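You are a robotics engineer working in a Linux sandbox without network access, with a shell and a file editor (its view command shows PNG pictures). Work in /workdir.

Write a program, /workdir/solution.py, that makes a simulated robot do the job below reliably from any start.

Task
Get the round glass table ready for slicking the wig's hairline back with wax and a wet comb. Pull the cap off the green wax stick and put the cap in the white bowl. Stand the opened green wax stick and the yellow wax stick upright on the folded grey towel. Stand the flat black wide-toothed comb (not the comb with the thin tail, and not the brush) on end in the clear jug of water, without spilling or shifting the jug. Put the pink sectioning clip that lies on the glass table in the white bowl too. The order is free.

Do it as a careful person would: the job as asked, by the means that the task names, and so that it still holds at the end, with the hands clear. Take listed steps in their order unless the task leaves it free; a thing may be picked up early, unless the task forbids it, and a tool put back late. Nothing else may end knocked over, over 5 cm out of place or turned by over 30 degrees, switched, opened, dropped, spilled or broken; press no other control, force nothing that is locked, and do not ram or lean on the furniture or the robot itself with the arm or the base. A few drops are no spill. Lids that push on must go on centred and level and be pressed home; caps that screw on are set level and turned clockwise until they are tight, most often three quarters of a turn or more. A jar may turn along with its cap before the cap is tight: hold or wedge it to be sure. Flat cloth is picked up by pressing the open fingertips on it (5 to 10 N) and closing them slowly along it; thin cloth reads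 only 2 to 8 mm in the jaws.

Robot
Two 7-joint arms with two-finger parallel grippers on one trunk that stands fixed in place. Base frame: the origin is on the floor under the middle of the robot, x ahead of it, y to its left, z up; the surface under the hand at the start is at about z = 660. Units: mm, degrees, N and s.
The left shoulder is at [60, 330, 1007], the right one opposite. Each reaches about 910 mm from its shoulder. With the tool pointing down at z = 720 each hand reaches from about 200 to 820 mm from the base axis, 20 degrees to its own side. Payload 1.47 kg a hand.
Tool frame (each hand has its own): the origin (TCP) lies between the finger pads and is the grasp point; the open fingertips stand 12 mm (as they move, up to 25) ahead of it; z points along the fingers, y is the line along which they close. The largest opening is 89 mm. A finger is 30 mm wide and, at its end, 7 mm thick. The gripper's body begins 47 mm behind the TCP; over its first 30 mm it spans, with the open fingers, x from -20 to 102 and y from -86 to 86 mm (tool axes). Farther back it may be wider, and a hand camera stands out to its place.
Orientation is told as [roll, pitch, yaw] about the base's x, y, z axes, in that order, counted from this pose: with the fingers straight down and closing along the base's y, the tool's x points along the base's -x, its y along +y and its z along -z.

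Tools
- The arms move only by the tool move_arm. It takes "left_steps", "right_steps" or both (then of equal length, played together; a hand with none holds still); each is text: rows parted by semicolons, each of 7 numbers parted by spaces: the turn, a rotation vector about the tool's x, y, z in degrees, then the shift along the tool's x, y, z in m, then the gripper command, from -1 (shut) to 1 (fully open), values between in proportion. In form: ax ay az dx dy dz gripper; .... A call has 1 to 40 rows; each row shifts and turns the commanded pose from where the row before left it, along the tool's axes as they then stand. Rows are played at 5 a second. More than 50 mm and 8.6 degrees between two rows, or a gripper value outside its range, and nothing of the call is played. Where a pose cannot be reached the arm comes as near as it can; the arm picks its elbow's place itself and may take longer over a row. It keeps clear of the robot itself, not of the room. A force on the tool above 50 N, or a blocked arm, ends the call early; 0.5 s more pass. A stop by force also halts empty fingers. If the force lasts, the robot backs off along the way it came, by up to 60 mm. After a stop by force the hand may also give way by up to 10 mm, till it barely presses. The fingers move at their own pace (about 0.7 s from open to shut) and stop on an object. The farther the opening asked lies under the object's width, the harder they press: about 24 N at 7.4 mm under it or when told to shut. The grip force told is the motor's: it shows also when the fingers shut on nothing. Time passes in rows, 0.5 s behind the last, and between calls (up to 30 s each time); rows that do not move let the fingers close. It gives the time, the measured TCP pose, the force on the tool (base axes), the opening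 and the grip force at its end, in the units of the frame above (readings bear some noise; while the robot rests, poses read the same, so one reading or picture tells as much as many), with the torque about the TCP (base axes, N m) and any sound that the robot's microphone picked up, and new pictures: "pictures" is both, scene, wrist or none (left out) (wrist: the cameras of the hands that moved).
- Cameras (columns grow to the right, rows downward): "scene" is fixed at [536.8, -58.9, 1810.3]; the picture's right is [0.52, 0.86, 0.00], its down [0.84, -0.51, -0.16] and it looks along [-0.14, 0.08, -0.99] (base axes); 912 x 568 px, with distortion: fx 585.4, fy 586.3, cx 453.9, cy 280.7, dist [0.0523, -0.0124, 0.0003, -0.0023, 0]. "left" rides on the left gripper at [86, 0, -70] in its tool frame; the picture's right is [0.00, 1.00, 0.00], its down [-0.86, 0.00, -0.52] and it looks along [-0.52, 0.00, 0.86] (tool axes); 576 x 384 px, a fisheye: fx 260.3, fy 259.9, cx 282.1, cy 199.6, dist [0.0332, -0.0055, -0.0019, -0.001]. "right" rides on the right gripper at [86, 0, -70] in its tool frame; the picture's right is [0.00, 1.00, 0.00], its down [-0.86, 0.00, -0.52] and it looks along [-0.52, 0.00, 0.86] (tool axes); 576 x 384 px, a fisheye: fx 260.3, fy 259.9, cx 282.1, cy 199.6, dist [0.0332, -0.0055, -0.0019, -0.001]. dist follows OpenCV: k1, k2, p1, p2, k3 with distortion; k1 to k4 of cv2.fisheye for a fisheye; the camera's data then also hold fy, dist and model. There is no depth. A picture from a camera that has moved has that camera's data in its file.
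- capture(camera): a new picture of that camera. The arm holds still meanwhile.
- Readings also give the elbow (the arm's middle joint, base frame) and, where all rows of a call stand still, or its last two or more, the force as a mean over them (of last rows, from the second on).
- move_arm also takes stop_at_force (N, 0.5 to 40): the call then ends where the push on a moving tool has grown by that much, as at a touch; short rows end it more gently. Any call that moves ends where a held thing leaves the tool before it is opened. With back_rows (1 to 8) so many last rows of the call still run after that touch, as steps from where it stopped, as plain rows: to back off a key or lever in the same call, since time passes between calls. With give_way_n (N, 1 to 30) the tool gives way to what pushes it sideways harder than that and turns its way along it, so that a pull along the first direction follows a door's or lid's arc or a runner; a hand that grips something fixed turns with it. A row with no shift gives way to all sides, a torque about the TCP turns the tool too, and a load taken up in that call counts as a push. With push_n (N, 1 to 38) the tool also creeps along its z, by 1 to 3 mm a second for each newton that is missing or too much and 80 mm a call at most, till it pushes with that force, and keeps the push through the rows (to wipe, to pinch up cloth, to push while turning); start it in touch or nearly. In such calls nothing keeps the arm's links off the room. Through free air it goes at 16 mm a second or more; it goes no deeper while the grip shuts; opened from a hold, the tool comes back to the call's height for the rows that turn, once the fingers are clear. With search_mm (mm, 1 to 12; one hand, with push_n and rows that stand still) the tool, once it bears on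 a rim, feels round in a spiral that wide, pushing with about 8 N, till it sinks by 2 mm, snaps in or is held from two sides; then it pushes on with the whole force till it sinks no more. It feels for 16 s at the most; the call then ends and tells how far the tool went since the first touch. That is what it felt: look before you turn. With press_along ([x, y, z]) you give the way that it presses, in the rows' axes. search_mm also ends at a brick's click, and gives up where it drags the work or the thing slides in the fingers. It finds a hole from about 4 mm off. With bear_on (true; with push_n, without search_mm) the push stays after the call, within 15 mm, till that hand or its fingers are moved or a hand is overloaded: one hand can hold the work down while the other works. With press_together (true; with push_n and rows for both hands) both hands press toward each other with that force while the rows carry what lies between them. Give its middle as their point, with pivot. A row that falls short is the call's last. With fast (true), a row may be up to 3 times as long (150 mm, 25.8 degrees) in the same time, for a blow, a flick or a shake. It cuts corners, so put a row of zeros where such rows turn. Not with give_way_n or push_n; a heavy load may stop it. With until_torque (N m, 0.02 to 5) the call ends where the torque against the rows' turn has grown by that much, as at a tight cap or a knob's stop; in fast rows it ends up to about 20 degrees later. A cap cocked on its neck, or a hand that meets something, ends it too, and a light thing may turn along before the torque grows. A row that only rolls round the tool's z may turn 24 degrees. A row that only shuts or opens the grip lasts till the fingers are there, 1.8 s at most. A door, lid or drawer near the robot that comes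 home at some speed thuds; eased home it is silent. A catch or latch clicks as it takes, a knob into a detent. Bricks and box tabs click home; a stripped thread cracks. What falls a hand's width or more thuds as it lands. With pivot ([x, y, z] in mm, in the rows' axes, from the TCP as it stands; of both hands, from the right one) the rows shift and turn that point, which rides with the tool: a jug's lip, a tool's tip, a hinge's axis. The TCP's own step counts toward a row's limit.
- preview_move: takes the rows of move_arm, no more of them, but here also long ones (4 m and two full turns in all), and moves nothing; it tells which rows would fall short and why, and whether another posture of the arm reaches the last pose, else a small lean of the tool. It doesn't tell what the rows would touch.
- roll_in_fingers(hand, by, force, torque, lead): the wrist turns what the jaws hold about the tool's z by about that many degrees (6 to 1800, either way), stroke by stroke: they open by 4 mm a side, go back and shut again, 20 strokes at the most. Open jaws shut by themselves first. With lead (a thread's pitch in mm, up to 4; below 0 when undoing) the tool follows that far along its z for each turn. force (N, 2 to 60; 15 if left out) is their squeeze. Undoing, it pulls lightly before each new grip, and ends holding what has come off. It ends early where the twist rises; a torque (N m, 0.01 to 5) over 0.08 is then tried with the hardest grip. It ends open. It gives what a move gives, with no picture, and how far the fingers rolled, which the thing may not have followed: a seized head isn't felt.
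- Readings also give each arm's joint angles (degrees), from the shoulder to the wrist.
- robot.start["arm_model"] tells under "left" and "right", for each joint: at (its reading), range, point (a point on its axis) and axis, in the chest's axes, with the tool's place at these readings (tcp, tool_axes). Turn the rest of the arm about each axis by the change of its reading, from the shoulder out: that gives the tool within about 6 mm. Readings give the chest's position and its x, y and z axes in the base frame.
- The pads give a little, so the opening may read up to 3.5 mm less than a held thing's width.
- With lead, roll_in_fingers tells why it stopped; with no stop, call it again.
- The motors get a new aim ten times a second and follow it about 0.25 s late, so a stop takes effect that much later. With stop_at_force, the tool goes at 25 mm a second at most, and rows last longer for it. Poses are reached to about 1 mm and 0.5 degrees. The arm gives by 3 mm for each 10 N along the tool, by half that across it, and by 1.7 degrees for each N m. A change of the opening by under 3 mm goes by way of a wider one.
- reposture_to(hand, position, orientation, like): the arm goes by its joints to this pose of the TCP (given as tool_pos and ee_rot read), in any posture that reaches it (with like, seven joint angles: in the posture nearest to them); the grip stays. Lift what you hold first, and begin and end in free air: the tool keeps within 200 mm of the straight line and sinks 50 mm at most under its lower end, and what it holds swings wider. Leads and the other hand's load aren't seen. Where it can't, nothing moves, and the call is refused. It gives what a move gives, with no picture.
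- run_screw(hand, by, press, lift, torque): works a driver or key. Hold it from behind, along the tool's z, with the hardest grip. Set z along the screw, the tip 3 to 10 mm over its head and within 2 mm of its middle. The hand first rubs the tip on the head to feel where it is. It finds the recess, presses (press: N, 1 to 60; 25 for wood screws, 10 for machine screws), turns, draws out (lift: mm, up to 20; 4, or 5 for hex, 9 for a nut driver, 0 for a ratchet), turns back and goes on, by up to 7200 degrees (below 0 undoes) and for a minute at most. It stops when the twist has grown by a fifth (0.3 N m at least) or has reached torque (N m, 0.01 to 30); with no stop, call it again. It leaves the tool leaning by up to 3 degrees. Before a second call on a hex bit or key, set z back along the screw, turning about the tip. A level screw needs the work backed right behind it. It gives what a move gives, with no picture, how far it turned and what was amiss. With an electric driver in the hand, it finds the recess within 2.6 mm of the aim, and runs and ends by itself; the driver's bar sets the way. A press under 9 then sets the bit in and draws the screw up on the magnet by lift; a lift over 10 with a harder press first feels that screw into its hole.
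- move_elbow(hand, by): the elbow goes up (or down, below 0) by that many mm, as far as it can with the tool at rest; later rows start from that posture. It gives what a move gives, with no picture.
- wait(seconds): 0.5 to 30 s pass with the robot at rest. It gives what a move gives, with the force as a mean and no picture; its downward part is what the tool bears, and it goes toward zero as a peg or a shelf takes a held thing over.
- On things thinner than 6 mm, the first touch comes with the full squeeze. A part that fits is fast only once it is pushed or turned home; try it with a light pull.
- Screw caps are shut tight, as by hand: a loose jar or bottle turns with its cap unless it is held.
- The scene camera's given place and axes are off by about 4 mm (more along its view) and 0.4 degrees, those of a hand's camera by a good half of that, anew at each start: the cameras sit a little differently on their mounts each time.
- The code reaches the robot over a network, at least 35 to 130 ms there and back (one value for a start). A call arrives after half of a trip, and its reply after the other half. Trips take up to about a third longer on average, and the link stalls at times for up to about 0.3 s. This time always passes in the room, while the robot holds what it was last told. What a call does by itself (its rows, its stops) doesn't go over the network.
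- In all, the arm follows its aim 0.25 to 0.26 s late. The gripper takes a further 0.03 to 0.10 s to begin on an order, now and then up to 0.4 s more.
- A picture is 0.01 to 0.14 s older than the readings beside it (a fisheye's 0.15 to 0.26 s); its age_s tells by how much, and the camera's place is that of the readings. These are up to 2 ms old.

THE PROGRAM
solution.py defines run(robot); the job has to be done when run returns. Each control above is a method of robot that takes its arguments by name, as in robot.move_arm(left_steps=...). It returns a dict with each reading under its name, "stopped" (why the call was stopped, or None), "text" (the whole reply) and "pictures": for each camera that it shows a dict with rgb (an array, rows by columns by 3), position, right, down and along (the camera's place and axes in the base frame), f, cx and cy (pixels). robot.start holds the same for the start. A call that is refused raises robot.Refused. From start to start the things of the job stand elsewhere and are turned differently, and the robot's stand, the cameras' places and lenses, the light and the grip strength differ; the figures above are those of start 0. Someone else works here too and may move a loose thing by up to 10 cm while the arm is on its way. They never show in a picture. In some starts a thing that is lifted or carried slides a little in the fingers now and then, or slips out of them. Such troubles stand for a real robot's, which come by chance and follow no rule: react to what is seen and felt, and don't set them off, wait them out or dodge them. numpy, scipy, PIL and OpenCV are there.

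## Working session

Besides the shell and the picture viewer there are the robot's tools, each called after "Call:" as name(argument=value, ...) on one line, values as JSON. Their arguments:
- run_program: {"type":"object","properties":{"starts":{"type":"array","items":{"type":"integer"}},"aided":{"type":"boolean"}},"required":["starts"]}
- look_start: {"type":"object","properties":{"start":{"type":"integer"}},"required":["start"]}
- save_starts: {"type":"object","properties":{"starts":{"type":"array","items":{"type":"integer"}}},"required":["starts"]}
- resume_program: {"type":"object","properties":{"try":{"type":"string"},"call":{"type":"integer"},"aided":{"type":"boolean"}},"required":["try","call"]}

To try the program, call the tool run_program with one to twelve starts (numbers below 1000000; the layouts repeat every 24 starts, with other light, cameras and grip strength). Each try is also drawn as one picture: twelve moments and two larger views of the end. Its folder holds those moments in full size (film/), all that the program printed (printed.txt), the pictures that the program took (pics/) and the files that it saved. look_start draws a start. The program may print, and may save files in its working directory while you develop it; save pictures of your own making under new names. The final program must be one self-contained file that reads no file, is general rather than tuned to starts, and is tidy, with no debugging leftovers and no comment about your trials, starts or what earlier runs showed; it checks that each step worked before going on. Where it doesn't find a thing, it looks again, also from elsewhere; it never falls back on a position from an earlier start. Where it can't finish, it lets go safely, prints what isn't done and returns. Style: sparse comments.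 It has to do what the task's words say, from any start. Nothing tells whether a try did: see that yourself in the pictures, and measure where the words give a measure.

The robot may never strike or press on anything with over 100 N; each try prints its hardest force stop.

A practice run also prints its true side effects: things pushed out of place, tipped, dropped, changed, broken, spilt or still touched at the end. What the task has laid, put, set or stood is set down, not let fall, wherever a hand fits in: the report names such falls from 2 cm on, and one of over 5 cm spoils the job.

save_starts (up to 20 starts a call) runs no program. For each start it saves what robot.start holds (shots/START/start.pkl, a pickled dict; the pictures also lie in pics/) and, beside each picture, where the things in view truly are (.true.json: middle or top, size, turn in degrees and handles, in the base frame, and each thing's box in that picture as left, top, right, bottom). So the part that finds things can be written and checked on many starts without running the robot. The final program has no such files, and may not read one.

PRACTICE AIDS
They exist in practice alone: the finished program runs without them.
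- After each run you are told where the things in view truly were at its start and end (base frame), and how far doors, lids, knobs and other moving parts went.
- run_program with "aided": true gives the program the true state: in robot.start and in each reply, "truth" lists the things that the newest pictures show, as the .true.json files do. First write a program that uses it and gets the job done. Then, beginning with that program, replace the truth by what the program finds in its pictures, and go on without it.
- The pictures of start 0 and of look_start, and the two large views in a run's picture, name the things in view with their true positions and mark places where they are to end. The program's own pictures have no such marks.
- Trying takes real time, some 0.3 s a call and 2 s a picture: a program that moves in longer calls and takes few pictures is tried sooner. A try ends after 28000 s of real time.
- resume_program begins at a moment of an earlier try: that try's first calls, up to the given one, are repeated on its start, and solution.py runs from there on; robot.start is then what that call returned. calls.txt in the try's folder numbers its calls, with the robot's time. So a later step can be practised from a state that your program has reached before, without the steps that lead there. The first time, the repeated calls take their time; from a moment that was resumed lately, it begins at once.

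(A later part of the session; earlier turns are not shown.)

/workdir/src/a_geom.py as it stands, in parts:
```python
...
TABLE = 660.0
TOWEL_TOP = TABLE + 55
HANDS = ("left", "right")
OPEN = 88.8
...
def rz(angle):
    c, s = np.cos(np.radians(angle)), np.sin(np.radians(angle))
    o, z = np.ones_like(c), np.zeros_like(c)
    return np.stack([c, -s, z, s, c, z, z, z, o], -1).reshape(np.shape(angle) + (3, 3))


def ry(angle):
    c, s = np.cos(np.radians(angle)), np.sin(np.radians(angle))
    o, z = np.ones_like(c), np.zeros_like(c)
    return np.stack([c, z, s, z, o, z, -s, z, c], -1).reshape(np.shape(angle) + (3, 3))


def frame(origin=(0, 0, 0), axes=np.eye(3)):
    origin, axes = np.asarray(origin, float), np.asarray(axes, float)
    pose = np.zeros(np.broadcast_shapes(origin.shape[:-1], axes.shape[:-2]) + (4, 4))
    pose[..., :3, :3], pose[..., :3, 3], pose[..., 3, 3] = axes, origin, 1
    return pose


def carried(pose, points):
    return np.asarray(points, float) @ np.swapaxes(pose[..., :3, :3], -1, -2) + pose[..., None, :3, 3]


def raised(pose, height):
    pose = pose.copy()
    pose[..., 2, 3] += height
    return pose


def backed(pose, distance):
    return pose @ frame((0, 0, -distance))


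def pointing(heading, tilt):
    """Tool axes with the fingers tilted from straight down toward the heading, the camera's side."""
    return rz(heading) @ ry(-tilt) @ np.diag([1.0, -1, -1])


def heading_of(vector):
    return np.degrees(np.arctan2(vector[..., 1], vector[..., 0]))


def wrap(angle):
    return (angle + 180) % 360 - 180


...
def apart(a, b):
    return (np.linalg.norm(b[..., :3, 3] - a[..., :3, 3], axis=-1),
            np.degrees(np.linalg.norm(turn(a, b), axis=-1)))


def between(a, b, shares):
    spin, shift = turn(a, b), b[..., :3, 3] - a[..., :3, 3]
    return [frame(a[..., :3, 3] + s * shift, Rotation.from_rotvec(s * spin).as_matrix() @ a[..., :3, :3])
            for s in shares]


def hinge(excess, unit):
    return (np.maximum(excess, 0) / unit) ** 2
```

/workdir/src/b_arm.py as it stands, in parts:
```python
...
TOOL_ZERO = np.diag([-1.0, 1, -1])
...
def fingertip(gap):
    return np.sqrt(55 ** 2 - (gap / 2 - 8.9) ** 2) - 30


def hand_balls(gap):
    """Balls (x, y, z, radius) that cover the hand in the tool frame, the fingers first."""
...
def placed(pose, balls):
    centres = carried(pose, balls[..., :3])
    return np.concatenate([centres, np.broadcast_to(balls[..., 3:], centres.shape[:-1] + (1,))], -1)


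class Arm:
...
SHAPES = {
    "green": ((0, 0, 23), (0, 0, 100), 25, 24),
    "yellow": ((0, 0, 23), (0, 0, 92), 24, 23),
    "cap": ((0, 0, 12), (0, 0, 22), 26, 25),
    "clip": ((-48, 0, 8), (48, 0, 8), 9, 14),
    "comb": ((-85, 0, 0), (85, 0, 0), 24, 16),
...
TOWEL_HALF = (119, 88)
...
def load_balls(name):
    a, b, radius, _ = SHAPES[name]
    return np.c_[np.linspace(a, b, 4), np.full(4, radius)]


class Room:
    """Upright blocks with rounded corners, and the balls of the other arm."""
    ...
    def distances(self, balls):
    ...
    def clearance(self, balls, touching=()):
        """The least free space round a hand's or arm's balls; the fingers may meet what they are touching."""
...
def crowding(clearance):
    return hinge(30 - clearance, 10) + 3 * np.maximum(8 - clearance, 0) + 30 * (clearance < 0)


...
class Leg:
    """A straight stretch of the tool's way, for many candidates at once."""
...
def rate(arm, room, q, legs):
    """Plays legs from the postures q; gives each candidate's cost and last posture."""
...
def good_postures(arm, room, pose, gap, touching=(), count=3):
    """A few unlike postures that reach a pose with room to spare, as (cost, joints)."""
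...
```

View /workdir/out/m.png

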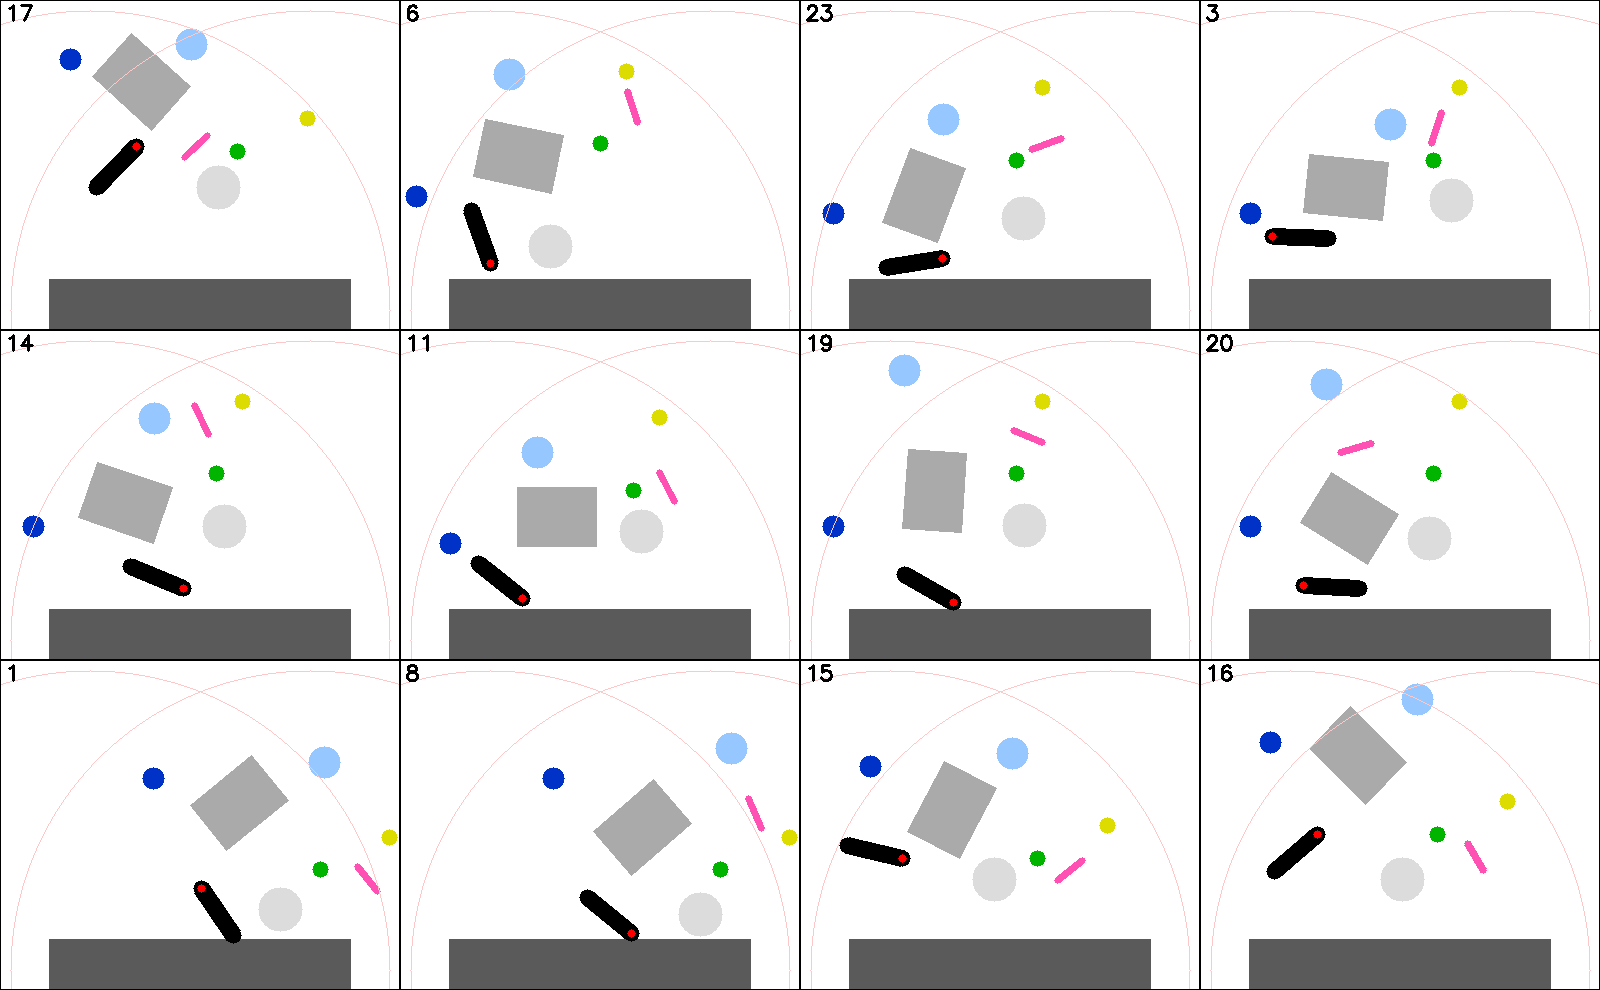

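```bash
cd /workdir; cat > src/e_plan.py <<'E'
# ---------------------------------------------------------------- grasps, goals and plans

HEADINGS = np.arange(-180.0, 180, 15)
STICKS = ("green", "yellow")
HOME_OF = {"cap": "bowl", "green": "towel", "yellow": "towel", "clip": "bowl", "comb": "jug"}
RIM = {"table": TABLE, "towel": TOWEL_TOP, "bowl": TABLE + 57, "jug": TABLE + 115}
FLOOR = TABLE + 4
CAP_SEAT = 89
SPINE = 10
Jaws = namedtuple("Jaws", "approach width least most release")
JAWS = {"green": Jaws(OPEN, 45, 40, 49, 62), "yellow": Jaws(OPEN, 45, 40, 49, 62), "cap": Jaws(74, 48, 30, 52, 55),
        "clip": Jaws(42, 12, 7, 23, 22), "comb": Jaws(50, 24, 15, 30, 42)}
SPREAD = 66
STAND_OFF = 75
HOVER = 930
LEVELS = (765, 815, 870, 915)
COMFORTABLE, HOPELESS = 9, 70


def upright(pose):
    return pose[2, 2] > 0.94


def middle(name, pose):
    return carried(pose, SHAPES[name][:2]).mean(-2)


def without(things, *names):
    return {name: pose for name, pose in things.items() if name not in names}


def pinch(point, axes, width):
    """The tool pose whose lowest fingertip corner just clears the surface that the point lies on."""
    lowest = 15 * abs(axes[2, 0]) - fingertip(width) * axes[2, 2]
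    pads = axes[:, 2] * (fingertip(width) - 5) * [1, 1, 0]
    return frame(point - pads + (0, 0, lowest + 0.8), axes)


def around(point, axes, depth=5):
    return frame(point - depth * axes[:, 2], axes)


def grasps(name, pose):
    """Ways to take a thing, as (cost, tool pose, the thing's pose turned to suit that grasp)."""
    origin, found = pose[:3, 3], []
    if name in ("clip", "comb"):
        ends, spot, depth = ((0, 180), (25, 0, 0), 0) if name == "clip" else ((0,), (63, -SPINE, 0), 3)
        for end, side, tilt in product(ends, (0, 180), (-30, -20, -10, 0, 10, 20, 30)):
            turned = pose @ frame(axes=rz(end))
            axes = pointing(heading_of(turned[:, 0]) + side, tilt)
            tool = pinch(carried(turned, [spot])[0] - (0, 0, depth), axes, JAWS[name].width)
            found.append((hinge(abs(tilt), 22), tool, turned))
    elif upright(pose):
        tilts, height = ((-15, 0, 15, 30), 24) if name == "cap" else ((0, 15, 30, 45, 60), 75)
        for heading, tilt in product(HEADINGS, tilts):
            found.append((hinge(abs(tilt - 25), 30), around(origin + (0, 0, height), pointing(heading, tilt)),
                          frame(origin, rz(heading))))
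    else:
        heading = heading_of(pose[:, 2])
        spot = carried(pose, [(0, 0, 17 if name == "cap" else 62)])[0]
        for side, tilt in product((0, 180), (-45, -30, -15, 0, 15, 30, 45)):
            tool = around(spot + (0, 0, 5), pointing(heading + side, tilt), 2)
            held = frame(spot - (0, 0, 24), rz(heading + side)) if name == "cap" else pose
            found.append((hinge(abs(tilt), 40), tool, held))
    return found


def offset_in_bowl(name, things):
    if name in things:
        offset = middle(name, things[name])[:2] - things["bowl"][:2, 3]
        if np.linalg.norm(offset) < 50:
            return offset
    return None


def table_top(things):
    """The outline round all that stands on the table, which the glass is sure to fill."""
    marks = [carried(pose, SHAPES[name][:2]) for name, pose in without(things, "towel").items()]
    marks.append(carried(things["towel"], np.array(list(product((-1, 1), (-1, 1), [0]))) * (*TOWEL_HALF, 0)))
    return cv2.convexHull(np.concatenate(marks)[:, :2].astype(np.float32))


def goals(name, home, things, room):
    """Poses in which a thing may be let go, as (cost, pose)."""
    centre, found = np.r_[things[HOME_OF[name]][:2, 3], FLOOR], []
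    if home == "table":
        outline, lift = table_top(things), things[name][2, 3] - level_under(things[name][:2, 3], things)
        for x, y in product(range(300, 651, 35), range(-140, 141, 35)):
            free = room.distances(np.array([[x, y, TABLE + 30, 0]]))[0, room.names != "table"].min()
            if cv2.pointPolygonTest(outline, (x, y), True) > 30:
                found.append((hinge(110 - free, 20) + hinge(np.hypot(x - 480, y), 100), x, y))
        found = [(cost, frame((x, y, TABLE + lift), rz(heading) @ things[name][:3, :3]))
                 for cost, x, y in sorted(found)[:6] for heading in HEADINGS]
    elif name in STICKS:
        others = [things[n][:2, 3] for n in things if n in HOME_OF and n != name]
        for along, across in product((-70, -55, -25, 0, 25, 55, 70), (-28, 0, 28)):
            spot = np.r_[carried(things[home], [(along, across, 0)])[0, :2], TOWEL_TOP]
            near = min(np.linalg.norm(spot[:2] - other) for other in others)
            cost = hinge(abs(abs(along) - 55), 18) + hinge(abs(across), 35) + hinge(110 - near, 15)
            found += [(cost, frame(spot, rz(heading))) for heading in HEADINGS if cost < 12]
    elif name == "cap":
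        taken = offset_in_bowl("clip", things)
        for heading, side, lean in product(HEADINGS, (-1, 1), (-15, 0, 15)):
            offset = rz(heading)[:, 0] * side * 13
            cost = hinge(abs(lean), 25) + (0 if taken is None else hinge(offset[:2] @ taken + 220, 50))
            found.append((cost, frame(centre + offset + (0, 0, abs(lean) / 2.4), rz(heading) @ ry(lean))))
    elif name == "clip":
        taken = offset_in_bowl("cap", things)
        for heading, side in product(HEADINGS, (-1, 1)):
            along, across = rz(heading).T[:2]
            aside = 18 if taken is None else np.clip(32 + side * across[:2] @ taken, 18, 45)
            chord = np.sqrt(42 ** 2 - (min(aside, 28) + 7) ** 2)
            foot = centre + side * min(aside, 28) * across - along * (chord - 10)
            found.append((hinge(aside - 18, 5), frame(foot, rz(heading) @ ry(-42)) @ frame((55, 0, 0))))
    else:
        for heading, lean in product(HEADINGS, (10, -10)):
            foot = centre + rz(heading)[:, 0] * lean * 0.9
            found.append((0, frame(foot, rz(heading) @ ry(lean - 90)) @ frame((105, 0, 0))))
    return found


def on_towel(spot, things, margin=0):
    local = rz(-heading_of(things["towel"][:, 0]))[:2, :2] @ (spot - things["towel"][:2, 3])
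    return bool((np.abs(local) < np.subtract(TOWEL_HALF, margin)).all())


def level_under(spot, things):
    return TOWEL_TOP if "towel" in things and on_towel(spot, things) else TABLE


def at_level(name, tool, held, level):
    """The tool raised until the lowest part of what it holds is at that level."""
    ends = carried(tool @ held, SHAPES[name][:2])
    return raised(tool, np.maximum(level + SHAPES[name][2] - ends[..., 2].min(-1), 0))


def hover_over(tool):
    return raised(tool, np.maximum(HOVER - tool[..., 2, 3], 30))


def leaving(home, tool):
    return raised(tool, 70) if home == "bowl" else backed(tool, STAND_OFF)


def approach_legs(tool, gap, touching=()):
    stand_off = backed(tool, STAND_OFF)
    return [Leg(tool, gap, touching, steps=1), Leg(stand_off, gap, touching), Leg(hover_over(stand_off), gap)]


def supports(name, things):
    """What the thing rests on, which the fingers may have to touch."""
    return ("towel",) if on_towel(things[name][:2, 3], things) else ()


def rate_carries(name, home, arm, room, things, q, held, spent, limit=900):
    """Pairs the postures q, holding the thing, with goals; gives (cost, index of q, tool goal, level)."""
    goal_cost, goal = map(np.array, zip(*goals(name, home, things, room)))
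    jaws, levels = JAWS[name], np.array([level for level in LEVELS if level > RIM[home] + 30])
    within = (home, *(n for n in ("cap", "clip") if home == "bowl" and offset_in_bowl(n, things) is not None))
    _, first, kind = np.unique(held.round(2) + 0, axis=0, return_index=True, return_inverse=True)
    tool = goal[None] @ np.linalg.inv(held[first])[:, None]
    wrist = tool[..., :3, 3] - 247 * tool[..., :3, 2] - arm.shoulder
    guess = (goal_cost + hinge(tool[..., 2, 2] + 0.45, 0.25)
             + [crowding(room.clearance(placed(tools, hand_balls(jaws.release)), within)) for tools in tool]
             + hinge(np.linalg.norm(wrist, axis=-1) - 620, 25)
             + hinge(np.abs(wrap(heading_of(tool[..., 0]) - heading_of(wrist))) - 70, 60))
    guess = (spent[:, None] + guess[kind])[..., None] + hinge(levels - levels[0], 90)
    luck = np.random.default_rng(0).exponential(2.5, guess.shape)
    i, j, k = np.unravel_index(np.argsort((guess + luck).ravel())[:limit], guess.shape)
    tool, held, level = tool[kind[i], j], held[i], levels[k]
    away = leaving(home, tool)
    cost, _ = rate(arm, room, q[i], [
        Leg(at_level(name, arm.tool(q[i]), held, level), jaws.width, supports(name, things)),
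        Leg(at_level(name, tool, held, level), jaws.width, load=placed(held, load_balls(name)), steps=8),
        Leg(tool, jaws.release, within),
        Leg(away, jaws.release, within, steps=2),
        Leg(hover_over(away), jaws.release, steps=2)])
    return cost + spent[i] + goal_cost[j] + hinge(level - levels[0], 90), i, tool, level


@dataclass
class Plan:
    cost: float = np.inf
    hand: str = None
    tool: np.ndarray = None
    hover: np.ndarray = None
    held: np.ndarray = None
    home: str = None
    holder: "Plan" = None
    slide: np.ndarray = None


def cheapest(plans):
    return min(plans, key=lambda plan: plan.cost, default=Plan())


def starts(arm, room, options, gap, touching=()):
    """The best postures for grasps, as (cost, index of the grasp, posture there, posture hovering)."""
    found = [(cost + strain, index, q) for index, (cost, tool, _) in enumerate(options)
             for strain, q in good_postures(arm, room, tool, gap, touching)]
    if not found:
        return [np.empty(0)] * 4
    _, index, q = map(np.array, zip(*sorted(found, key=lambda entry: entry[0])[:300]))
    cost, hover = rate(arm, room, q, approach_legs(np.array([options[i][1] for i in index]), gap, touching))
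    cost += np.array([options[i][0] for i in index])
    return [values[cost < HOPELESS] for values in (cost, index, q, hover)]


def plan_transfer(body, name, home, things):
    options, plans = grasps(name, things[name]), []
    for hand, arm in body.arms.items():
        room = body.room(without(things, name), hand, HOME)
        cost, index, q, hover = starts(arm, room, options, JAWS[name].approach, supports(name, things))
        if len(cost):
            held = np.array([np.linalg.inv(options[i][1]) @ options[i][2] for i in index])
            total, i, _, _ = rate_carries(name, home, arm, room, things, q, held, cost)
            best = i[total.argmin()]
            plans.append(Plan(total.min(), hand, options[index[best]][1], hover[best], held[best], home))
    return cheapest(plans)


def pull_legs(tool):
    clear = raised(tool, 45)
    aside = raised(clear, 15)
    aside[..., :2, 3] += 90 * tool[..., :2, 0] / np.linalg.norm(tool[..., :2, 0], axis=-1, keepdims=True)
    return [Leg(clear, 49, steps=1), Leg(aside, 49, steps=2)]


def plan_uncapping(body, things):
    """One hand holds the stick low from one side while the other takes the cap from the opposite side."""
    foot, rest, holders, plans = things["green"][:3, 3], without(things, "green", "cap"), [], []
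    holds = [(0, around(foot + (0, 0, 60), pointing(heading, tilt), 7), None)
             for heading, tilt in product(HEADINGS, (72, 80))]
    for hand in HANDS:
        cost, index, q, hover = starts(body.arms[hand], body.room(rest, hand, HOME), holds, OPEN)
        unlike = {}
        for i in np.argsort(cost):
            unlike.setdefault(round(heading_of(holds[index[i]][1][:, 2])), i)
        holders += [(Plan(cost[i], hand, holds[index[i]][1], hover[i]), q[i], heading) for heading, i in unlike.items()]
    for holder, holding, heading in sorted(holders, key=lambda entry: entry[0].cost):
        if holder.cost > cheapest(plans).cost - 3:
            break
        hand = other_hand(holder.hand)
        arm, room = body.arms[hand], body.room(rest, hand, holding)
        cap = frame(foot + (0, 0, CAP_SEAT), rz(heading))
        options = [(hinge(-30 - tilt, 10), around(cap[:3, 3] + (0, 0, 24), pointing(heading, tilt)), cap)
                   for tilt in (-30, -40)]
        cost, index, q, hover = starts(arm, room, options, JAWS["cap"].approach)
        if len(cost):
            tools = np.array([options[i][1] for i in index])
            pulling, q = rate(arm, room, q, pull_legs(tools))
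            held = np.linalg.inv(tools) @ cap
            total, i, _, _ = rate_carries("cap", "bowl", arm, body.room(without(things, "cap"), hand, HOME), things,
                                          q, held, holder.cost + cost + pulling, limit=250)
            best = i[total.argmin()]
            plans.append(Plan(total.min(), hand, tools[best], hover[best], held[best], "bowl", holder))
    return cheapest(plans)


def plan_sliding(body, things):
    """Presses the comb with both fingertips and slides it to where a hand has room to take it."""
    comb, rest, outline, plans = things["comb"], without(things, "comb"), table_top(things), []
    moves = np.array(list(product(range(-150, 151, 25), range(-150, 151, 25), range(-75, 76, 15))), float)
    ends = frame(comb[:3, 3] + moves * (1, 1, 0), rz(moves[:, 2]) @ comb[:3, :3])
    room = body.room(rest, "left", HOME)
    lying = placed(np.array(between(comb, ends, np.linspace(0, 1, 6))), load_balls("comb"))
    free = room.distances(lying)[..., ~np.isin(room.names, ("table", "plate"))].min((-1, -2))
    inside = [min(cv2.pointPolygonTest(outline, tuple(tip), True) for tip in tips) for tips in lying[-1, :, ::3, :2]]
    keep = (free.min(0) > min(12, free[0, 0] - 1)) & (np.array(inside) > -25) & moves.any(1)
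    ends, moves = ends[keep], moves[keep]
    takes = [np.linalg.inv(comb) @ tool for cost, tool, _ in grasps("comb", comb) if cost < 1]
    space = np.max([room.clearance(placed(ends @ take, hand_balls(JAWS["comb"].approach))) for take in takes], 0)
    later = crowding(space - 15) + hinge(np.hypot(*moves.T[:2]), 120) + hinge(np.abs(moves[:, 2]), 60)
    best, presses = np.argsort(later)[:60], []
    for along, side, tilt in product((-55, -25, 0, 25), (-90, 90), (-35, -22, -10, 10, 22, 35)):
        axes = pointing(heading_of(comb[:, 0]) + side, tilt)
        corner = axes @ (-14 * np.sign(tilt), 0, fingertip(SPREAD))
        spot = carried(comb, [(along, -SPINE, 0)])[0] + (0, 0, 3)
        presses.append((hinge(abs(tilt), 30), frame(spot - corner, axes), None))
    for hand, arm in body.arms.items():
        room = body.room(rest, hand, HOME)
        cost, index, q, hover = starts(arm, room, presses, SPREAD)
        if len(cost) and len(best):
            i, j = (grid.ravel() for grid in np.meshgrid(np.argsort(cost)[:8], best))
            tools = np.array([presses[k][1] for k in index[i]])
            slid = ends[j] @ np.linalg.inv(comb) @ tools
            total, _ = rate(arm, room, q[i], [Leg(slid, SPREAD, steps=5)] + approach_legs(slid, SPREAD)[1:])
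            total += cost[i] + later[j]
            k = total.argmin()
            plans.append(Plan(total[k], hand, tools[k], hover[i[k]], slide=slid[k]))
    return cheapest(plans)
E
cat > src/d_body.py <<'E'
# ---------------------------------------------------------------- moving the robot

HOME = np.array([-25.0, -50, 0, 145, 25, 68, 0])
RAISED = np.array([0.0, -35, 0, 115, 0, 85, 0])
CLUTTER_TOP = TABLE + 180
STILL = [[0] * 6] * 2


class Mishap(Exception):
    """A step went wrong; the job looks again and goes on from what it finds."""


def other_hand(hand):
    return HANDS[hand == "left"]


class Body:
    def __init__(self, robot):
        self.robot, self.reading = robot, robot.start
        self.arms = {hand: Arm(hand, robot.start) for hand in HANDS}
        self.aim = {hand: self.pose(hand) for hand in HANDS}
        self.opening = {hand: self.gap(hand) for hand in HANDS}

    def pose(self, hand):
        axes = Rotation.from_euler("xyz", self.reading[f"{hand}_ee_rot"], degrees=True).as_matrix()
        return frame(self.reading[f"{hand}_tool_pos"], axes @ TOOL_ZERO)

    def joints(self, hand):
        return np.array(self.reading[f"{hand}_joint angles"], float)

    def gap(self, hand):
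        return self.reading[f"{hand}_finger_gap"]

    def balls(self, hand):
        return self.arms[hand].balls(self.joints(hand), self.gap(hand))

    def room(self, things, hand, other_joints=None):
        other = other_hand(hand)
        joints = self.joints(other) if other_joints is None else other_joints
        return Room(things, self.arms, self.arms[other].balls(joints, self.gap(other)))

    def rows(self, hand, poses, pace):
        rows, now = [], self.aim[hand]
        for pose in poses:
            distance, angle = apart(now, pose)
            count = int(max(1, np.ceil(distance / pace), np.ceil(angle / min(7, pace / 4))))
            for step in between(now, pose, np.arange(1, count + 1) / count):
                change = np.linalg.inv(now) @ step
                rows.append([*Rotation.from_matrix(change[:3, :3]).as_rotvec(degrees=True), *change[:3, 3] / 1000])
                now = step
        return rows

    def play(self, hand, rows, **options):
        grip = np.clip(2 * self.opening[hand] / OPEN - 1, -1, 1)
        steps = "; ".join(" ".join(f"{value:.6f}" for value in (*row, grip)) for row in rows)
        self.reading = self.robot.move_arm(**{f"{hand}_steps": steps}, **options)
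        return not self.reading["stopped"]

    def glide(self, hand, *poses, pace=30, **options):
        """Moves straight from pose to pose; tells whether it got there unhindered."""
        rows = self.rows(hand, poses, pace) + ([] if options else STILL)
        free = all(self.play(hand, rows[first:first + 40], **options) for first in range(0, len(rows), 40))
        distance, angle = apart(self.pose(hand), poses[-1])
        arrived = free and distance < 6 and angle < 2.5
        self.aim[hand] = poses[-1] if arrived and "push_n" not in options else self.pose(hand)
        return arrived

    def feel(self, hand, pose, force=3):
        """Moves gently toward a pose; tells whether the hand touched something on the way."""
        return not self.glide(hand, pose, pace=4, stop_at_force=force) and bool(self.reading["stopped"])

    def grip(self, hand, opening):
        self.opening[hand] = opening
        self.play(hand, STILL)
        return self.gap(hand)

    def route(self, hand, goal, things):
        """The roomiest of a few joint routes to a posture."""
        arm, room, start = self.arms[hand], self.room(things, hand), self.joints(hand)
        upright = [np.r_[q[0], RAISED[1], q[2], RAISED[3], q[4:]] for q in (start, goal)]
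        rated = []
        for via in ([], [HOME], [RAISED], upright[:1], upright[1:], upright, [upright[0], RAISED, upright[1]]):
            stops = [start, *via, goal]
            balls = arm.balls(np.concatenate([np.linspace(a, b, 16) for a, b in zip(stops, stops[1:])]), OPEN)
            over_clutter = (balls[..., 2] - balls[..., 3]).min() - CLUTTER_TOP
            within_space = 985 - (np.hypot(balls[..., 0], balls[..., 1]) + balls[..., 3]).max()
            free = min(room.clearance(balls).min(), over_clutter, within_space)
            rated.append((crowding(free - 25) + 0.3 * len(via), stops))
        return min(rated, key=lambda route: route[0])[1]

    def swing(self, hand, goal, things):
        """Takes an empty hand to a posture by its joints, in stretches short enough to foresee."""
        stops = self.route(hand, goal, things)
        for a, b in zip(stops, stops[1:]):
            count = int(np.ceil(np.abs(b - a).max() / 75)) if np.abs(b - a).max() > 6 else 0
            for joints in np.linspace(a, b, count + 1)[1:]:
                pose = self.arms[hand].tool(joints)
                try:
                    self.reading = self.robot.reposture_to(
                        hand=hand, position=pose[:3, 3].tolist(), like=joints.tolist(),
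                        orientation=Rotation.from_matrix(pose[:3, :3] @ TOOL_ZERO).as_euler("xyz", True).tolist())
                except self.robot.Refused:
                    continue
                self.aim[hand] = self.pose(hand)
                if self.reading["stopped"]:
                    raise Mishap(f"the {hand} arm was stopped on its way")
        if apart(self.pose(hand), self.arms[hand].tool(goal))[0] > 80:
            raise Mishap(f"the {hand} arm did not get to its posture")
E
cat > src/g_job.py <<'E'
# ---------------------------------------------------------------- the job

WORDING = {"cap": "the cap is not in the bowl", "green": "the opened green stick does not stand on the towel",
           "yellow": "the yellow stick does not stand on the towel", "clip": "the clip is not in the bowl",
           "comb": "the comb does not stand in the jug"}
ROUNDS = 18


def capped(things):
    return np.linalg.norm(things["cap"][:3, 3] - carried(things["green"], [(0, 0, CAP_SEAT)])[0]) < 20


def is_done(name, things):
    if name not in things or HOME_OF[name] not in things:
        return False
    pose = things[name]
    if name in STICKS:
        opened = name != "green" or "cap" not in things or not capped(things)
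        return opened and upright(pose) and on_towel(pose[:2, 3], things, margin=25)
    if name == "comb":
        return abs(pose[2, 0]) > 0.7 and np.linalg.norm(pose[:2, 3] - things["jug"][:2, 3]) < 60
    return offset_in_bowl(name, things) is not None


def displacement(name, before, after):
    """The motion of a thing between two sightings, leaving out turns that make no difference to it."""
    axis = 0 if name in ("clip", "comb", "towel") else 2
    angle = 0 if abs(before[2, axis]) > 0.9 else wrap(heading_of(after[:, axis]) - heading_of(before[:, axis]))
    if name in ("clip", "towel", "cap"):
        angle = wrap(2 * angle) / 2
    a, b = (pose[:3, 3] if name == "towel" else middle(name, pose) for pose in (before, after))
    tipped = abs(abs(before[2, axis]) - abs(after[2, axis])) > 0.3
    return frame(b) @ frame(axes=rz(angle)) @ frame(-a), np.inf if tipped else np.linalg.norm(b - a) + abs(angle)


class Job:
    def __init__(self, robot):
        self.body = Body(robot)
        self.eyes = Eyes(self.body)
        self.things = self.eyes.things
        self.slides = 0

    def run(self):
        for _ in range(ROUNDS):
            try:
                self.clear_away()
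                self.eyes.survey()
                name, plan = self.next_step()
                if name is None:
                    break
                if plan.holder:
                    self.uncap(plan)
                elif plan.slide is not None:
                    self.slide(plan)
                else:
                    self.transfer(name, plan)
            except (Mishap, self.body.robot.Refused) as trouble:
                print(f"Looking again: {trouble}.")
        else:
            self.clear_away()
            self.eyes.survey()
        undone = [WORDING[name] for name in HOME_OF if not is_done(name, self.things)]
        print("Not done: " + "; ".join(undone) + "." if undone else "Done.")

    def next_step(self):
        """The first open step that the arms can do comfortably, or else the least awkward one."""
        things, options = self.things, []
        if not all(home in things for home in HOME_OF.values()):
            return None, None
        for name in HOME_OF:
            if name in things and not is_done(name, things):
                options.append((name, self.plan(name)))
                if options[-1][1].cost < COMFORTABLE:
                    break
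        name, plan = min(options, key=lambda option: option[1].cost, default=(None, Plan()))
        return (name, plan) if plan.cost < HOPELESS else (None, None)

    def plan(self, name):
        body, things = self.body, self.things
        if name in ("cap", "green") and {"cap", "green"} <= set(things) and capped(things):
            if upright(things["green"]):
                return plan_uncapping(body, things) if name == "cap" else Plan()
            return plan_transfer(body, name, "towel", without(things, "cap")) if name == "green" else Plan()
        plan = plan_transfer(body, name, HOME_OF[name], things)
        if name == "comb" and plan.cost > 2 * COMFORTABLE and self.slides < 3:
            sliding = plan_sliding(body, things)
            sliding.cost += 2 * COMFORTABLE * self.slides
            plan = cheapest([plan, sliding])
        if plan.cost > HOPELESS / 2:
            relay = plan_transfer(body, name, "table", things)
            relay.cost += HOPELESS / 2
            plan = cheapest([plan, relay])
        return plan

    def withdraw(self, hand):
        body = self.body
        tool = body.aim[hand]
        if tool[2, 3] < HOVER - 40:
            exits = np.array([backed(tool, STAND_OFF), raised(tool, 70)])
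            cost, _ = rate(body.arms[hand], body.room({}, hand), np.array([body.joints(hand)] * 2),
                           [Leg(exits, OPEN), Leg(hover_over(exits), OPEN)])
            way_out = exits[int(cost[0] > cost[1] + COMFORTABLE)]
            body.glide(hand, way_out, hover_over(way_out), pace=20)

    def park(self, hand):
        self.withdraw(hand)
        self.body.swing(hand, HOME, self.things)

    def clear_away(self):
        for hand in sorted(HANDS, key=lambda hand: -self.body.aim[hand][2, 3]):
            self.park(hand)
            if self.body.gap(hand) < OPEN - 5:
                self.body.grip(hand, OPEN)

    def move(self, hand, *poses, **options):
        if not self.body.glide(hand, *poses, **options):
            raise Mishap(self.body.reading["stopped"] or f"the {hand} hand fell short of its aim")

    def approach(self, name, plan, opening, ignoring):
        """Brings the hand to stand off the thing, looking on the way; gives the tool pose to end in."""
        body, hand, tool = self.body, plan.hand, plan.tool
        body.grip(hand, opening)
        body.swing(hand, plan.hover, self.things)
        for stop in (hover_over, lambda pose: pose):
            self.move(hand, stop(backed(tool, STAND_OFF)))
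            before = self.things[name]
            self.eyes.look(hand, name)
            if name not in self.things:
                raise Mishap(f"the {name} is not where it was")
            motion, size = displacement(name, before, self.things[name])
            if size > 30:
                raise Mishap(f"the {name} has moved")
            tool = motion @ tool
            touching = supports(name, self.things)
            cost, _ = rate(body.arms[hand], body.room(without(self.things, *ignoring), hand), body.joints(hand)[None],
                           [Leg(backed(tool, STAND_OFF)[None], opening), Leg(tool[None], opening, touching)])
            if cost[0] > plan.cost + 2 * COMFORTABLE:
                raise Mishap(f"something is in the way to the {name}")
        self.move(hand, backed(tool, STAND_OFF))
        return tool

    def close_on(self, name, hand):
        jaws = JAWS[name]
        if not jaws.least < self.body.grip(hand, 0) < jaws.most:
            self.body.grip(hand, jaws.approach)
            raise Mishap(f"the fingers missed the {name}")

    def reach_down(self, hand, tool):
        """Lowers the fingertips until they touch, which should be at the given pose."""
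        body = self.body
        self.move(hand, backed(tool, 30))
        self.move(hand, raised(tool, 7), pace=5, stop_at_force=4)
        if not body.feel(hand, raised(tool, -10)) or body.pose(hand)[2, 3] > tool[2, 3] + 3.5:
            raise Mishap("the fingertips did not touch where they should")
        return raised(tool, body.pose(hand)[2, 3] - tool[2, 3])

    def transfer(self, name, plan):
        hand, jaws = plan.hand, JAWS[name]
        tool = self.approach(name, plan, jaws.approach, (name, "cap") if name == "green" else (name,))
        if name in ("clip", "comb"):
            sinking = (fingertip(jaws.approach) - fingertip(jaws.width)) * tool[2, 2] + 0.8
            self.move(hand, raised(self.reach_down(hand, raised(tool, -sinking)), sinking))
        else:
            self.move(hand, tool, pace=5, stop_at_force=4)
        self.close_on(name, hand)
        self.deliver(name, plan)

    def uncap(self, plan):
        body, holder = self.body, plan.holder
        hold = self.approach("green", holder, OPEN, ("green", "cap"))
        self.move(holder.hand, hold, pace=5, stop_at_force=4)
        self.close_on("green", holder.hand)
        plan.tool = hold @ np.linalg.inv(holder.tool) @ plan.tool
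        try:
            body.grip(plan.hand, JAWS["cap"].approach)
            body.swing(plan.hand, plan.hover, without(self.things, "green", "cap"))
            self.move(plan.hand, hover_over(backed(plan.tool, STAND_OFF)), backed(plan.tool, 45))
            self.move(plan.hand, plan.tool, pace=5, stop_at_force=4)
            self.close_on("cap", plan.hand)
            clear, aside = (leg.end for leg in pull_legs(plan.tool))
            if not body.glide(plan.hand, raised(plan.tool, 12), clear, pace=5) or not self.holds("cap", plan.hand):
                body.grip(plan.hand, JAWS["cap"].approach)
                raise Mishap("the cap did not come off in the fingers")
            body.glide(plan.hand, aside)
        finally:
            body.grip(holder.hand, OPEN)
        self.park(holder.hand)
        self.deliver("cap", plan)

    def slide(self, plan):
        body, hand = self.body, plan.hand
        self.slides += 1
        pressed = self.reach_down(hand, self.approach("comb", plan, SPREAD, ("comb",)))
        body.glide(hand, pressed, pressed, push_n=4)
        body.glide(hand, raised(plan.slide, body.aim[hand][2, 3] - plan.slide[2, 3]), pace=6, push_n=4)
        self.eyes.expect("comb", body.pose(hand) @ np.linalg.inv(pressed) @ self.things["comb"])
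        body.glide(hand, raised(body.aim[hand], 15), pace=8)

    def holds(self, name, hand):
        return self.body.gap(hand) > JAWS[name].least - 3

    def carry(self, name, hand, *poses):
        self.eyes.expect(name, None)
        arrived = self.body.glide(hand, *poses, pace=22)
        if not self.holds(name, hand):
            raise Mishap(f"the {name} slipped out of the fingers")
        return arrived

    def deliver(self, name, plan):
        """Sets what the hand holds down at its goal; failing that, back where it came from."""
        body, hand, held, home = self.body, plan.hand, plan.held, plan.home
        source = body.aim[hand]
        for _ in range(4):
            if not all(place in self.things for place in HOME_OF.values()):
                break
            things = {**self.things, name: source @ held}
            cost, _, tools, levels = rate_carries(name, home, body.arms[hand], body.room(without(things, name), hand),
                                                  things, body.joints(hand)[None], held[None], np.zeros(1), 400)
            if cost.min() > HOPELESS:
                break
            tool, level = tools[cost.argmin()], levels[cost.argmin()]
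            over = at_level(name, tool, held, level)
            if not self.carry(name, hand, at_level(name, body.aim[hand], held, level), over):
                continue
            if home != "table":
                self.eyes.look(hand, home, carrying=(name, body.pose(hand) @ held))
                if home not in self.things or displacement(home, things[home], self.things[home])[1] > 12:
                    continue
                tool = displacement(home, things[home], self.things[home])[0] @ tool
            if self.set_down(name, hand, tool, RIM[home] - (tool @ held)[2, 3], home, held):
                return
            self.carry(name, hand, over)
        self.carry(name, hand, at_level(name, body.aim[hand], held, LEVELS[2]), at_level(name, source, held, LEVELS[2]))
        self.set_down(name, hand, source, 0, "table", held, anyhow=True)
        raise Mishap(f"the {name} could not be set down at its goal")

    def set_down(self, name, hand, tool, depth, home, held, anyhow=False):
        body = self.body
        over = at_level(name, tool, held, RIM[home] + 25)
        self.carry(name, hand, raised(tool, max(body.aim[hand][2, 3] - tool[2, 3], 0)), over)
        touched = body.feel(hand, raised(tool, -25), force=2.5)
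        if not self.holds(name, hand):
            raise Mishap(f"the {name} slipped out of the fingers")
        high = body.pose(hand)[2, 3] - tool[2, 3]
        if not anyhow and (not touched or high > (35 if home == "bowl" else 18)):
            return False
        self.eyes.expect(name, body.pose(hand) @ held)
        body.grip(hand, JAWS[name].release)
        away = leaving(home, body.aim[hand])
        body.glide(hand, away, pace=8)
        body.glide(hand, hover_over(away))
        return True


def run(robot):
    Job(robot).run()
E
cat > dev/stub.py <<'E'
# ---------------------------------------------------------------- DEV: truth stub and recorder
import pickle as _pk
_N={'green':'green hair wax stick','yellow':'yellow hair wax stick','bowl':'tint bowl','towel':'folded hand towel','comb':'wide-tooth comb','jug':'water jug','clip':'sectioning clip','cap':'wax stick cap','bottle':'foam mousse bottle'}
def true_things(truth):
    T={t['name']:t for t in truth};out={}
    for n,full in _N.items():
        t=T.get(full)
        if t is None: continue
        c=np.array(t['centre'],float);y=t.get('yaw',0);tilt=t.get('tilt',0);lo=t['foot_top_z'][0]
        if n in('green','yellow'):
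            b=T.get(n+' wax stick twist base')
            if tilt<20: out[n]=frame((c[0],c[1],c[2]-58),rz(y))
            elif b:
                ax=np.array(b['axis']);ax/=np.linalg.norm(ax);x=np.cross([0,0,1.],ax);x/=np.linalg.norm(x)
                out[n]=frame(c-58*ax,np.c_[x,np.cross(ax,x),ax])
        elif n=='cap':
            if tilt<45 or tilt>135: out[n]=frame(c-(0,0,17),rz(y))
            else:
                print('cap truth',t); R=rz(y)@ry(90); out[n]=frame(c-17*R[:,2],R)
        elif n=='jug': out[n]=frame((*(c-10*rz(y)[:,0])[:2],660),rz(y))
        elif n=='comb':
            if t['foot_top_z'][1]-lo>120: out[n]=frame(c,ry(-90))
            else: out[n]=frame(c,rz(y+180)@np.diag([1.,-1,-1]) if tilt<90 else rz(y+180))
        elif n=='clip': out[n]=frame((c[0],c[1],lo),rz(y))
        else: out[n]=frame((c[0],c[1],660),rz(y))
    return out
_COUNT=[0]
def record(body,replies,tag):
    d={k:v for k,v in body.reading.items() if k not in('pictures','text','truth')};d['tag']=tag;d['pictures']={};d['truth']={}
    for r in replies:
        for c,p in r['pictures'].items():
            p=dict(p);p['rgb']=cv2.imencode('.png',p['rgb'])[1];d['pictures'][c]=p
        d['truth'].update({t['name']:t for t in r.get('truth',[])})
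    _pk.dump(d,open('look%02d.pkl'%_COUNT[0],'wb'));_COUNT[0]+=1
    return list(d['truth'].values())
class Eyes:
    def __init__(s,body): s.body=body;s.things={};s.first=True
    def _see(s,cams,tag):
        new=true_things(record(s.body,[s.body.robot.capture(camera=c) for c in cams],tag))
        for n,p in new.items():
            if n in s.things and np.linalg.norm(p[:3,3]-s.things[n][:3,3])>8: print('   seen',n,s.things[n][:3,3].round(),'->',p[:3,3].round(),tag)
        return new
    def survey(s):
        s.things.update(s._see(['scene','left','right'],'survey'))
        if s.first:
            s.first=False
            for hand,sg in(('left',1),('right',-1)):
                for x,y in((380,190),(640,170)):
                    T=frame((x,sg*y,940),pointing(sg*-15,31));q=good_postures(s.body.arms[hand],s.body.room({},hand),T,OPEN)[0][1]
                    s.body.swing(hand,q,{});s.body.glide(hand,T);s.things.update(s._see([hand],'tour'))
                s.body.swing(hand,HOME,{})
    def look(s,hand,name,carrying=None):
        new=s._see([hand]+(['scene',other_hand(hand)] if carrying else []),'%s %s %s'%(hand,name,carrying[0] if carrying else '-'))
        if carrying:
            p=new.pop(carrying[0],None)
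            if p is not None and carrying[0] in('green','yellow','cap'): print('   held off',(p[:3,3]-carrying[1][:3,3]).round())
        s.things.update(new)
    def expect(s,name,pose):
        if pose is None: s.things.pop(name,None)
        else: s.things[name]=pose
E
cat > dev/trace.py <<'E'
# ---------------------------------------------------------------- DEV: tracing
def _trace():
    play,ns,sw=Body.play,Job.next_step,Body.swing
    def play2(s,hand,rows,**o):
        ok=play(s,hand,rows,**o);r=s.reading
        extra=[l for l in r['text'].split('\n') if 'heard' in l or 'reach' in l]
        if not ok or extra: print('   t%.0f %s %s gap %.1f %s %s'%(r['time'],hand[0],np.round(r[hand+'_tool_pos']),s.gap(hand),(r['stopped'] or '')[:90],extra or ''))
        return ok
    def ns2(s):
        n,p=ns(s)
        if n: print('t%.0f STEP %s %s cost %.1f %s'%(s.body.reading['time'],n,p.hand,p.cost,'slide' if p.slide is not None else p.home))
        return n,p
    def sw2(s,hand,goal,things):
        sw(s,hand,goal,things)
        if np.abs(s.joints(hand)-goal).max()>12: print('   swing off',hand,goal.round(),s.joints(hand).round())
    Body.play,Job.next_step,Body.swing=play2,ns2,sw2
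_trace()
E
cat > dev/build.sh <<'E'
#!/bin/bash
# usage: build.sh stub|dev|final
cd /workdir
case $1 in
 stub) F="src/a_geom.py src/b_arm.py src/d_body.py src/e_plan.py dev/stub.py src/g_job.py dev/trace.py";;
 dev) F="src/a_geom.py src/b_arm.py src/d_body.py src/e_plan.py src/f_eyes.py src/g_job.py dev/trace.py dev/trace_eyes.py";;
 final) F="src/a_geom.py src/b_arm.py src/d_body.py src/e_plan.py src/f_eyes.py src/g_job.py";;
esac
python - $F <<'P'
import sys
open('solution.py','w').write('\n\n\n'.join(open(f).read().strip('\n') for f in sys.argv[1:])+'\n')
P
python -c "import ast;ast.parse(open('solution.py').read())" && wc -l solution.py
E
chmod +x dev/build.sh; dev/build.sh stub
```

```text
1043 solution.py
```

Call:
run_program(starts=[0], aided=true)

```text
start 0: the program ran to its end; ended at 270 s after 164 calls; force stops 0; side effects: none; picture: runs/008_start0/film.png
truly, at the start (base frame, mm): green hair wax stick middle [467.0, -113.0, 718.0], turned 45.0 degrees; tint bowl middle [326.0, 6.0, 689.0], turned -144.0 degrees; folded hand towel middle [715.0, 132.0, 687.0], turned 153.0 degrees; yellow hair wax stick middle [565.0, -322.0, 718.0], turned 23.0 degrees; wide-tooth comb middle [483.0, 334.0, 663.0], turned -112.0 degrees; water jug middle [647.0, -135.0, 717.0], turned 179.0 degrees; sectioning clip middle [397.0, -158.0, 665.0], turned 133.0 degrees; yellow stick wax middle [565.0, -322.0, 760.0], slid to 8.0 (shut 0.0, open 8.0); wax stick cap middle [467.0, -113.0, 766.0], turned 45.0 degrees; yellow wax stick twist base middle [565.0, -322.0, 666.0], turned to 540.0 degrees (shut 0.0, open 540.0); pink clip jaw middle [397.0, -158.0, 672.0], turned to -0.0 degrees (shut 0.0, open 28.0); green wax stick twist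 base middle [467.0, -113.0, 666.0], turned to -0.0 degrees (shut 0.0, open 540.0); tail comb middle [714.0, -311.0, 662.0], turned 70.0 degrees
truly, at the end (base frame, mm): green hair wax stick middle [666.0, 156.0, 774.0], turned 120.0 degrees; tint bowl middle [326.0, 7.0, 689.0], turned -144.0 degrees; folded hand towel middle [715.0, 132.0, 687.0], turned 153.0 degrees; yellow hair wax stick middle [752.0, 81.0, 774.0], turned -22.0 degrees; wide-tooth comb middle [676.0, -155.0, 755.0], turned 134.0 degrees; water jug middle [647.0, -135.0, 717.0], turned 179.0 degrees; sectioning clip middle [318.0, -11.0, 695.0], turned 123.0 degrees
truly, parts that move: yellow stick wax slides from 0 (shut) to 8 (open) mm: 8 at the start, 8 to 8 on the way, 8 at the end; yellow wax stick twist base turns from 0 (shut) to 540 (open) degrees: 540 at the start, 539.7 to 540 on the way, 540 at the end; pink clip jaw turns from 0 (shut) to 28 (open) degrees: -0 at the start, -0 to -0 on the way, -0 at the end; green wax stick twist base turns from 0 (shut) to 540 (open) degrees: -0 at the start, -0 to 0.3 on the way, -0 at the end; foam mousse pump slides from 0 (shut) to 13 (open) mm: -0 at the start, -0 to -0 on the way, -0 at the end
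t26 STEP cap right cost 2.2 bowl
   t58 r [ 466. -115.  823.] gap 48.6  ['heard: pop']
   held off [-3. -3.  1.]
   t86 r [332.  12. 697.] gap 48.6 stopped in row 24 (right hand): the force on the tool changed by as much as was asked; the 
t96 STEP green left cost 0.0 towel
   held off [-0.  0.  0.]
   t128 l [665. 159. 794.] gap 45.4 stopped in row 9 (left hand): the force on the tool changed by as much as was asked; the c 
t138 STEP yellow right cost 1.4 towel
   held off [-0. -1. -0.]
   t169 r [751.  78. 794.] gap 44.7 stopped in row 9 (right hand): the force on the tool changed by as much as was asked; the  
t180 STEP clip left cost 0.0 bowl
   t197 l [ 413. -177.  684.] gap 42.0 stopped in row 4 (left hand): the force on the tool changed by as much as was asked; the c 
   t210 l [321. -18. 738.] gap 13.4 stopped in row 21 (left hand): the force on the tool changed by as much as was asked; the  
   seen clip [320. -17. 702.] -> [318. -11. 663.] survey
t222 STEP comb left cost 0.2 jug
   t237 l [500. 401. 685.] gap 50.2 stopped in row 4 (left hand): the force on the tool changed by as much as was asked; the c 
   t258 l [ 672. -138.  837.] gap 25.0 stopped in row 38 (left hand): the force on the tool changed by as much as was asked; the  
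   seen comb [ 674. -154.  767.] -> [ 676. -155.  755.] survey
Done.
```

View /workdir/runs/008_start0/film.png

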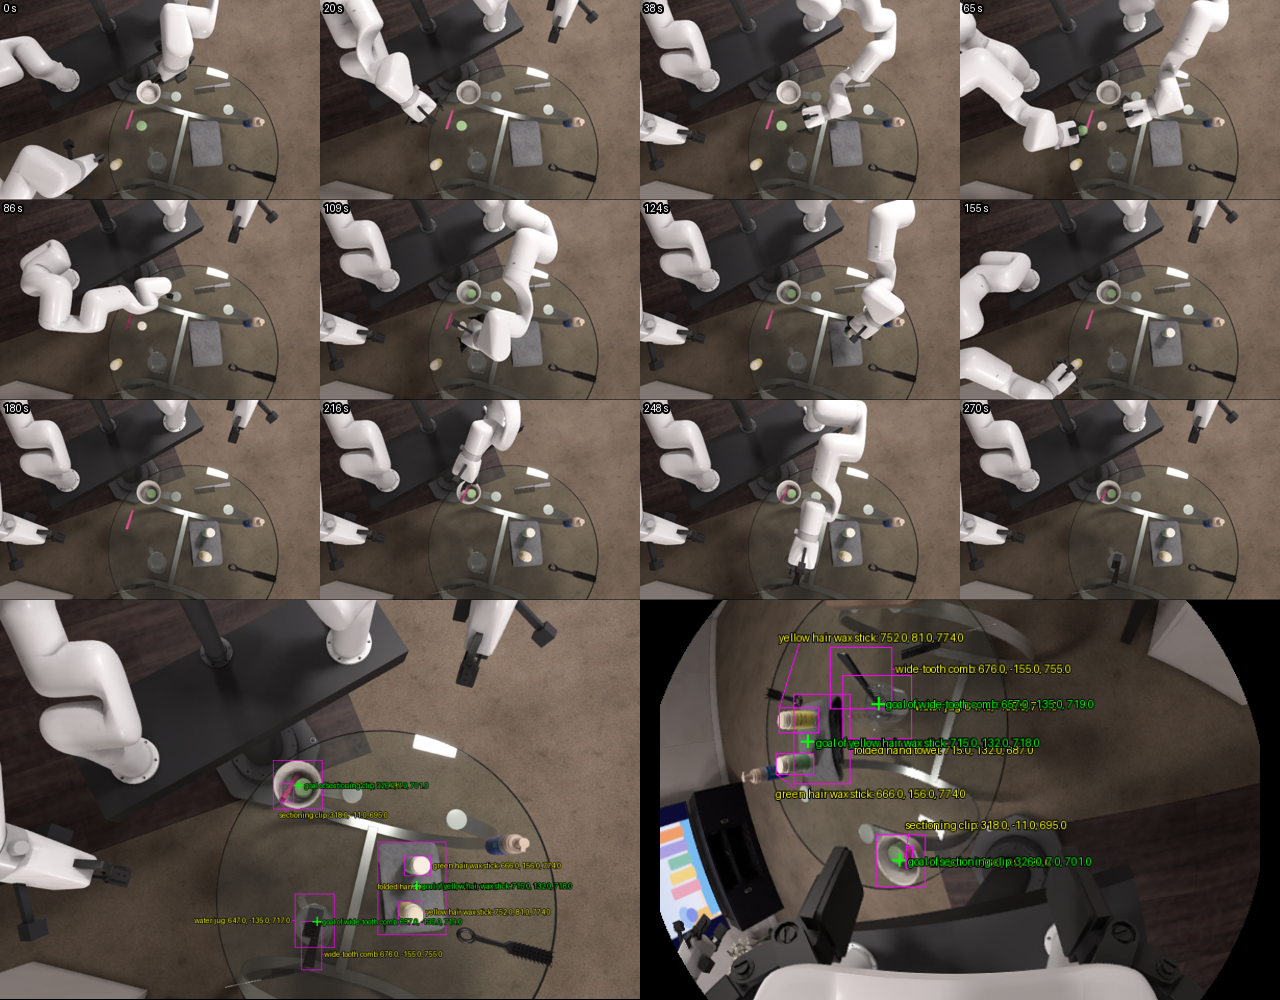

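```bash
cd /workdir; ls runs/008_start0 runs/008_start0/pics | head -70; du -sh runs/008_start0; df -h . | tail -1
```

```text
runs/008_start0:
calls.txt
film
film.png
look00.pkl
look01.pkl
look02.pkl
look03.pkl
look04.pkl
look05.pkl
look06.pkl
look07.pkl
look08.pkl
look09.pkl
look10.pkl
look11.pkl
look12.pkl
look13.pkl
look14.pkl
look15.pkl
look16.pkl
look17.pkl
look18.pkl
look19.pkl
look20.pkl
look21.pkl
look22.pkl
look23.pkl
look24.pkl
pics
printed.txt
solution.py

runs/008_start0/pics:
000_left.json
000_left.png
000_right.json
000_right.png
000_scene.json
000_scene.png
006_scene.json
006_scene.png
007_left.json
007_left.png
008_right.json
008_right.png
011_left.json
011_left.png
015_left.json
015_left.png
020_right.json
020_right.png
023_right.json
023_right.png
032_left.json
032_left.png
035_left.json
035_left.png
059_right.json
059_right.png
060_scene.json
060_scene.png
061_left.json
061_left.png
071_scene.json
071_scene.png
072_left.json
072_left.png
073_right.json
073_right.png
43M	runs/008_start0
/dev/vda        252G  1.7G   80G   2% /
```

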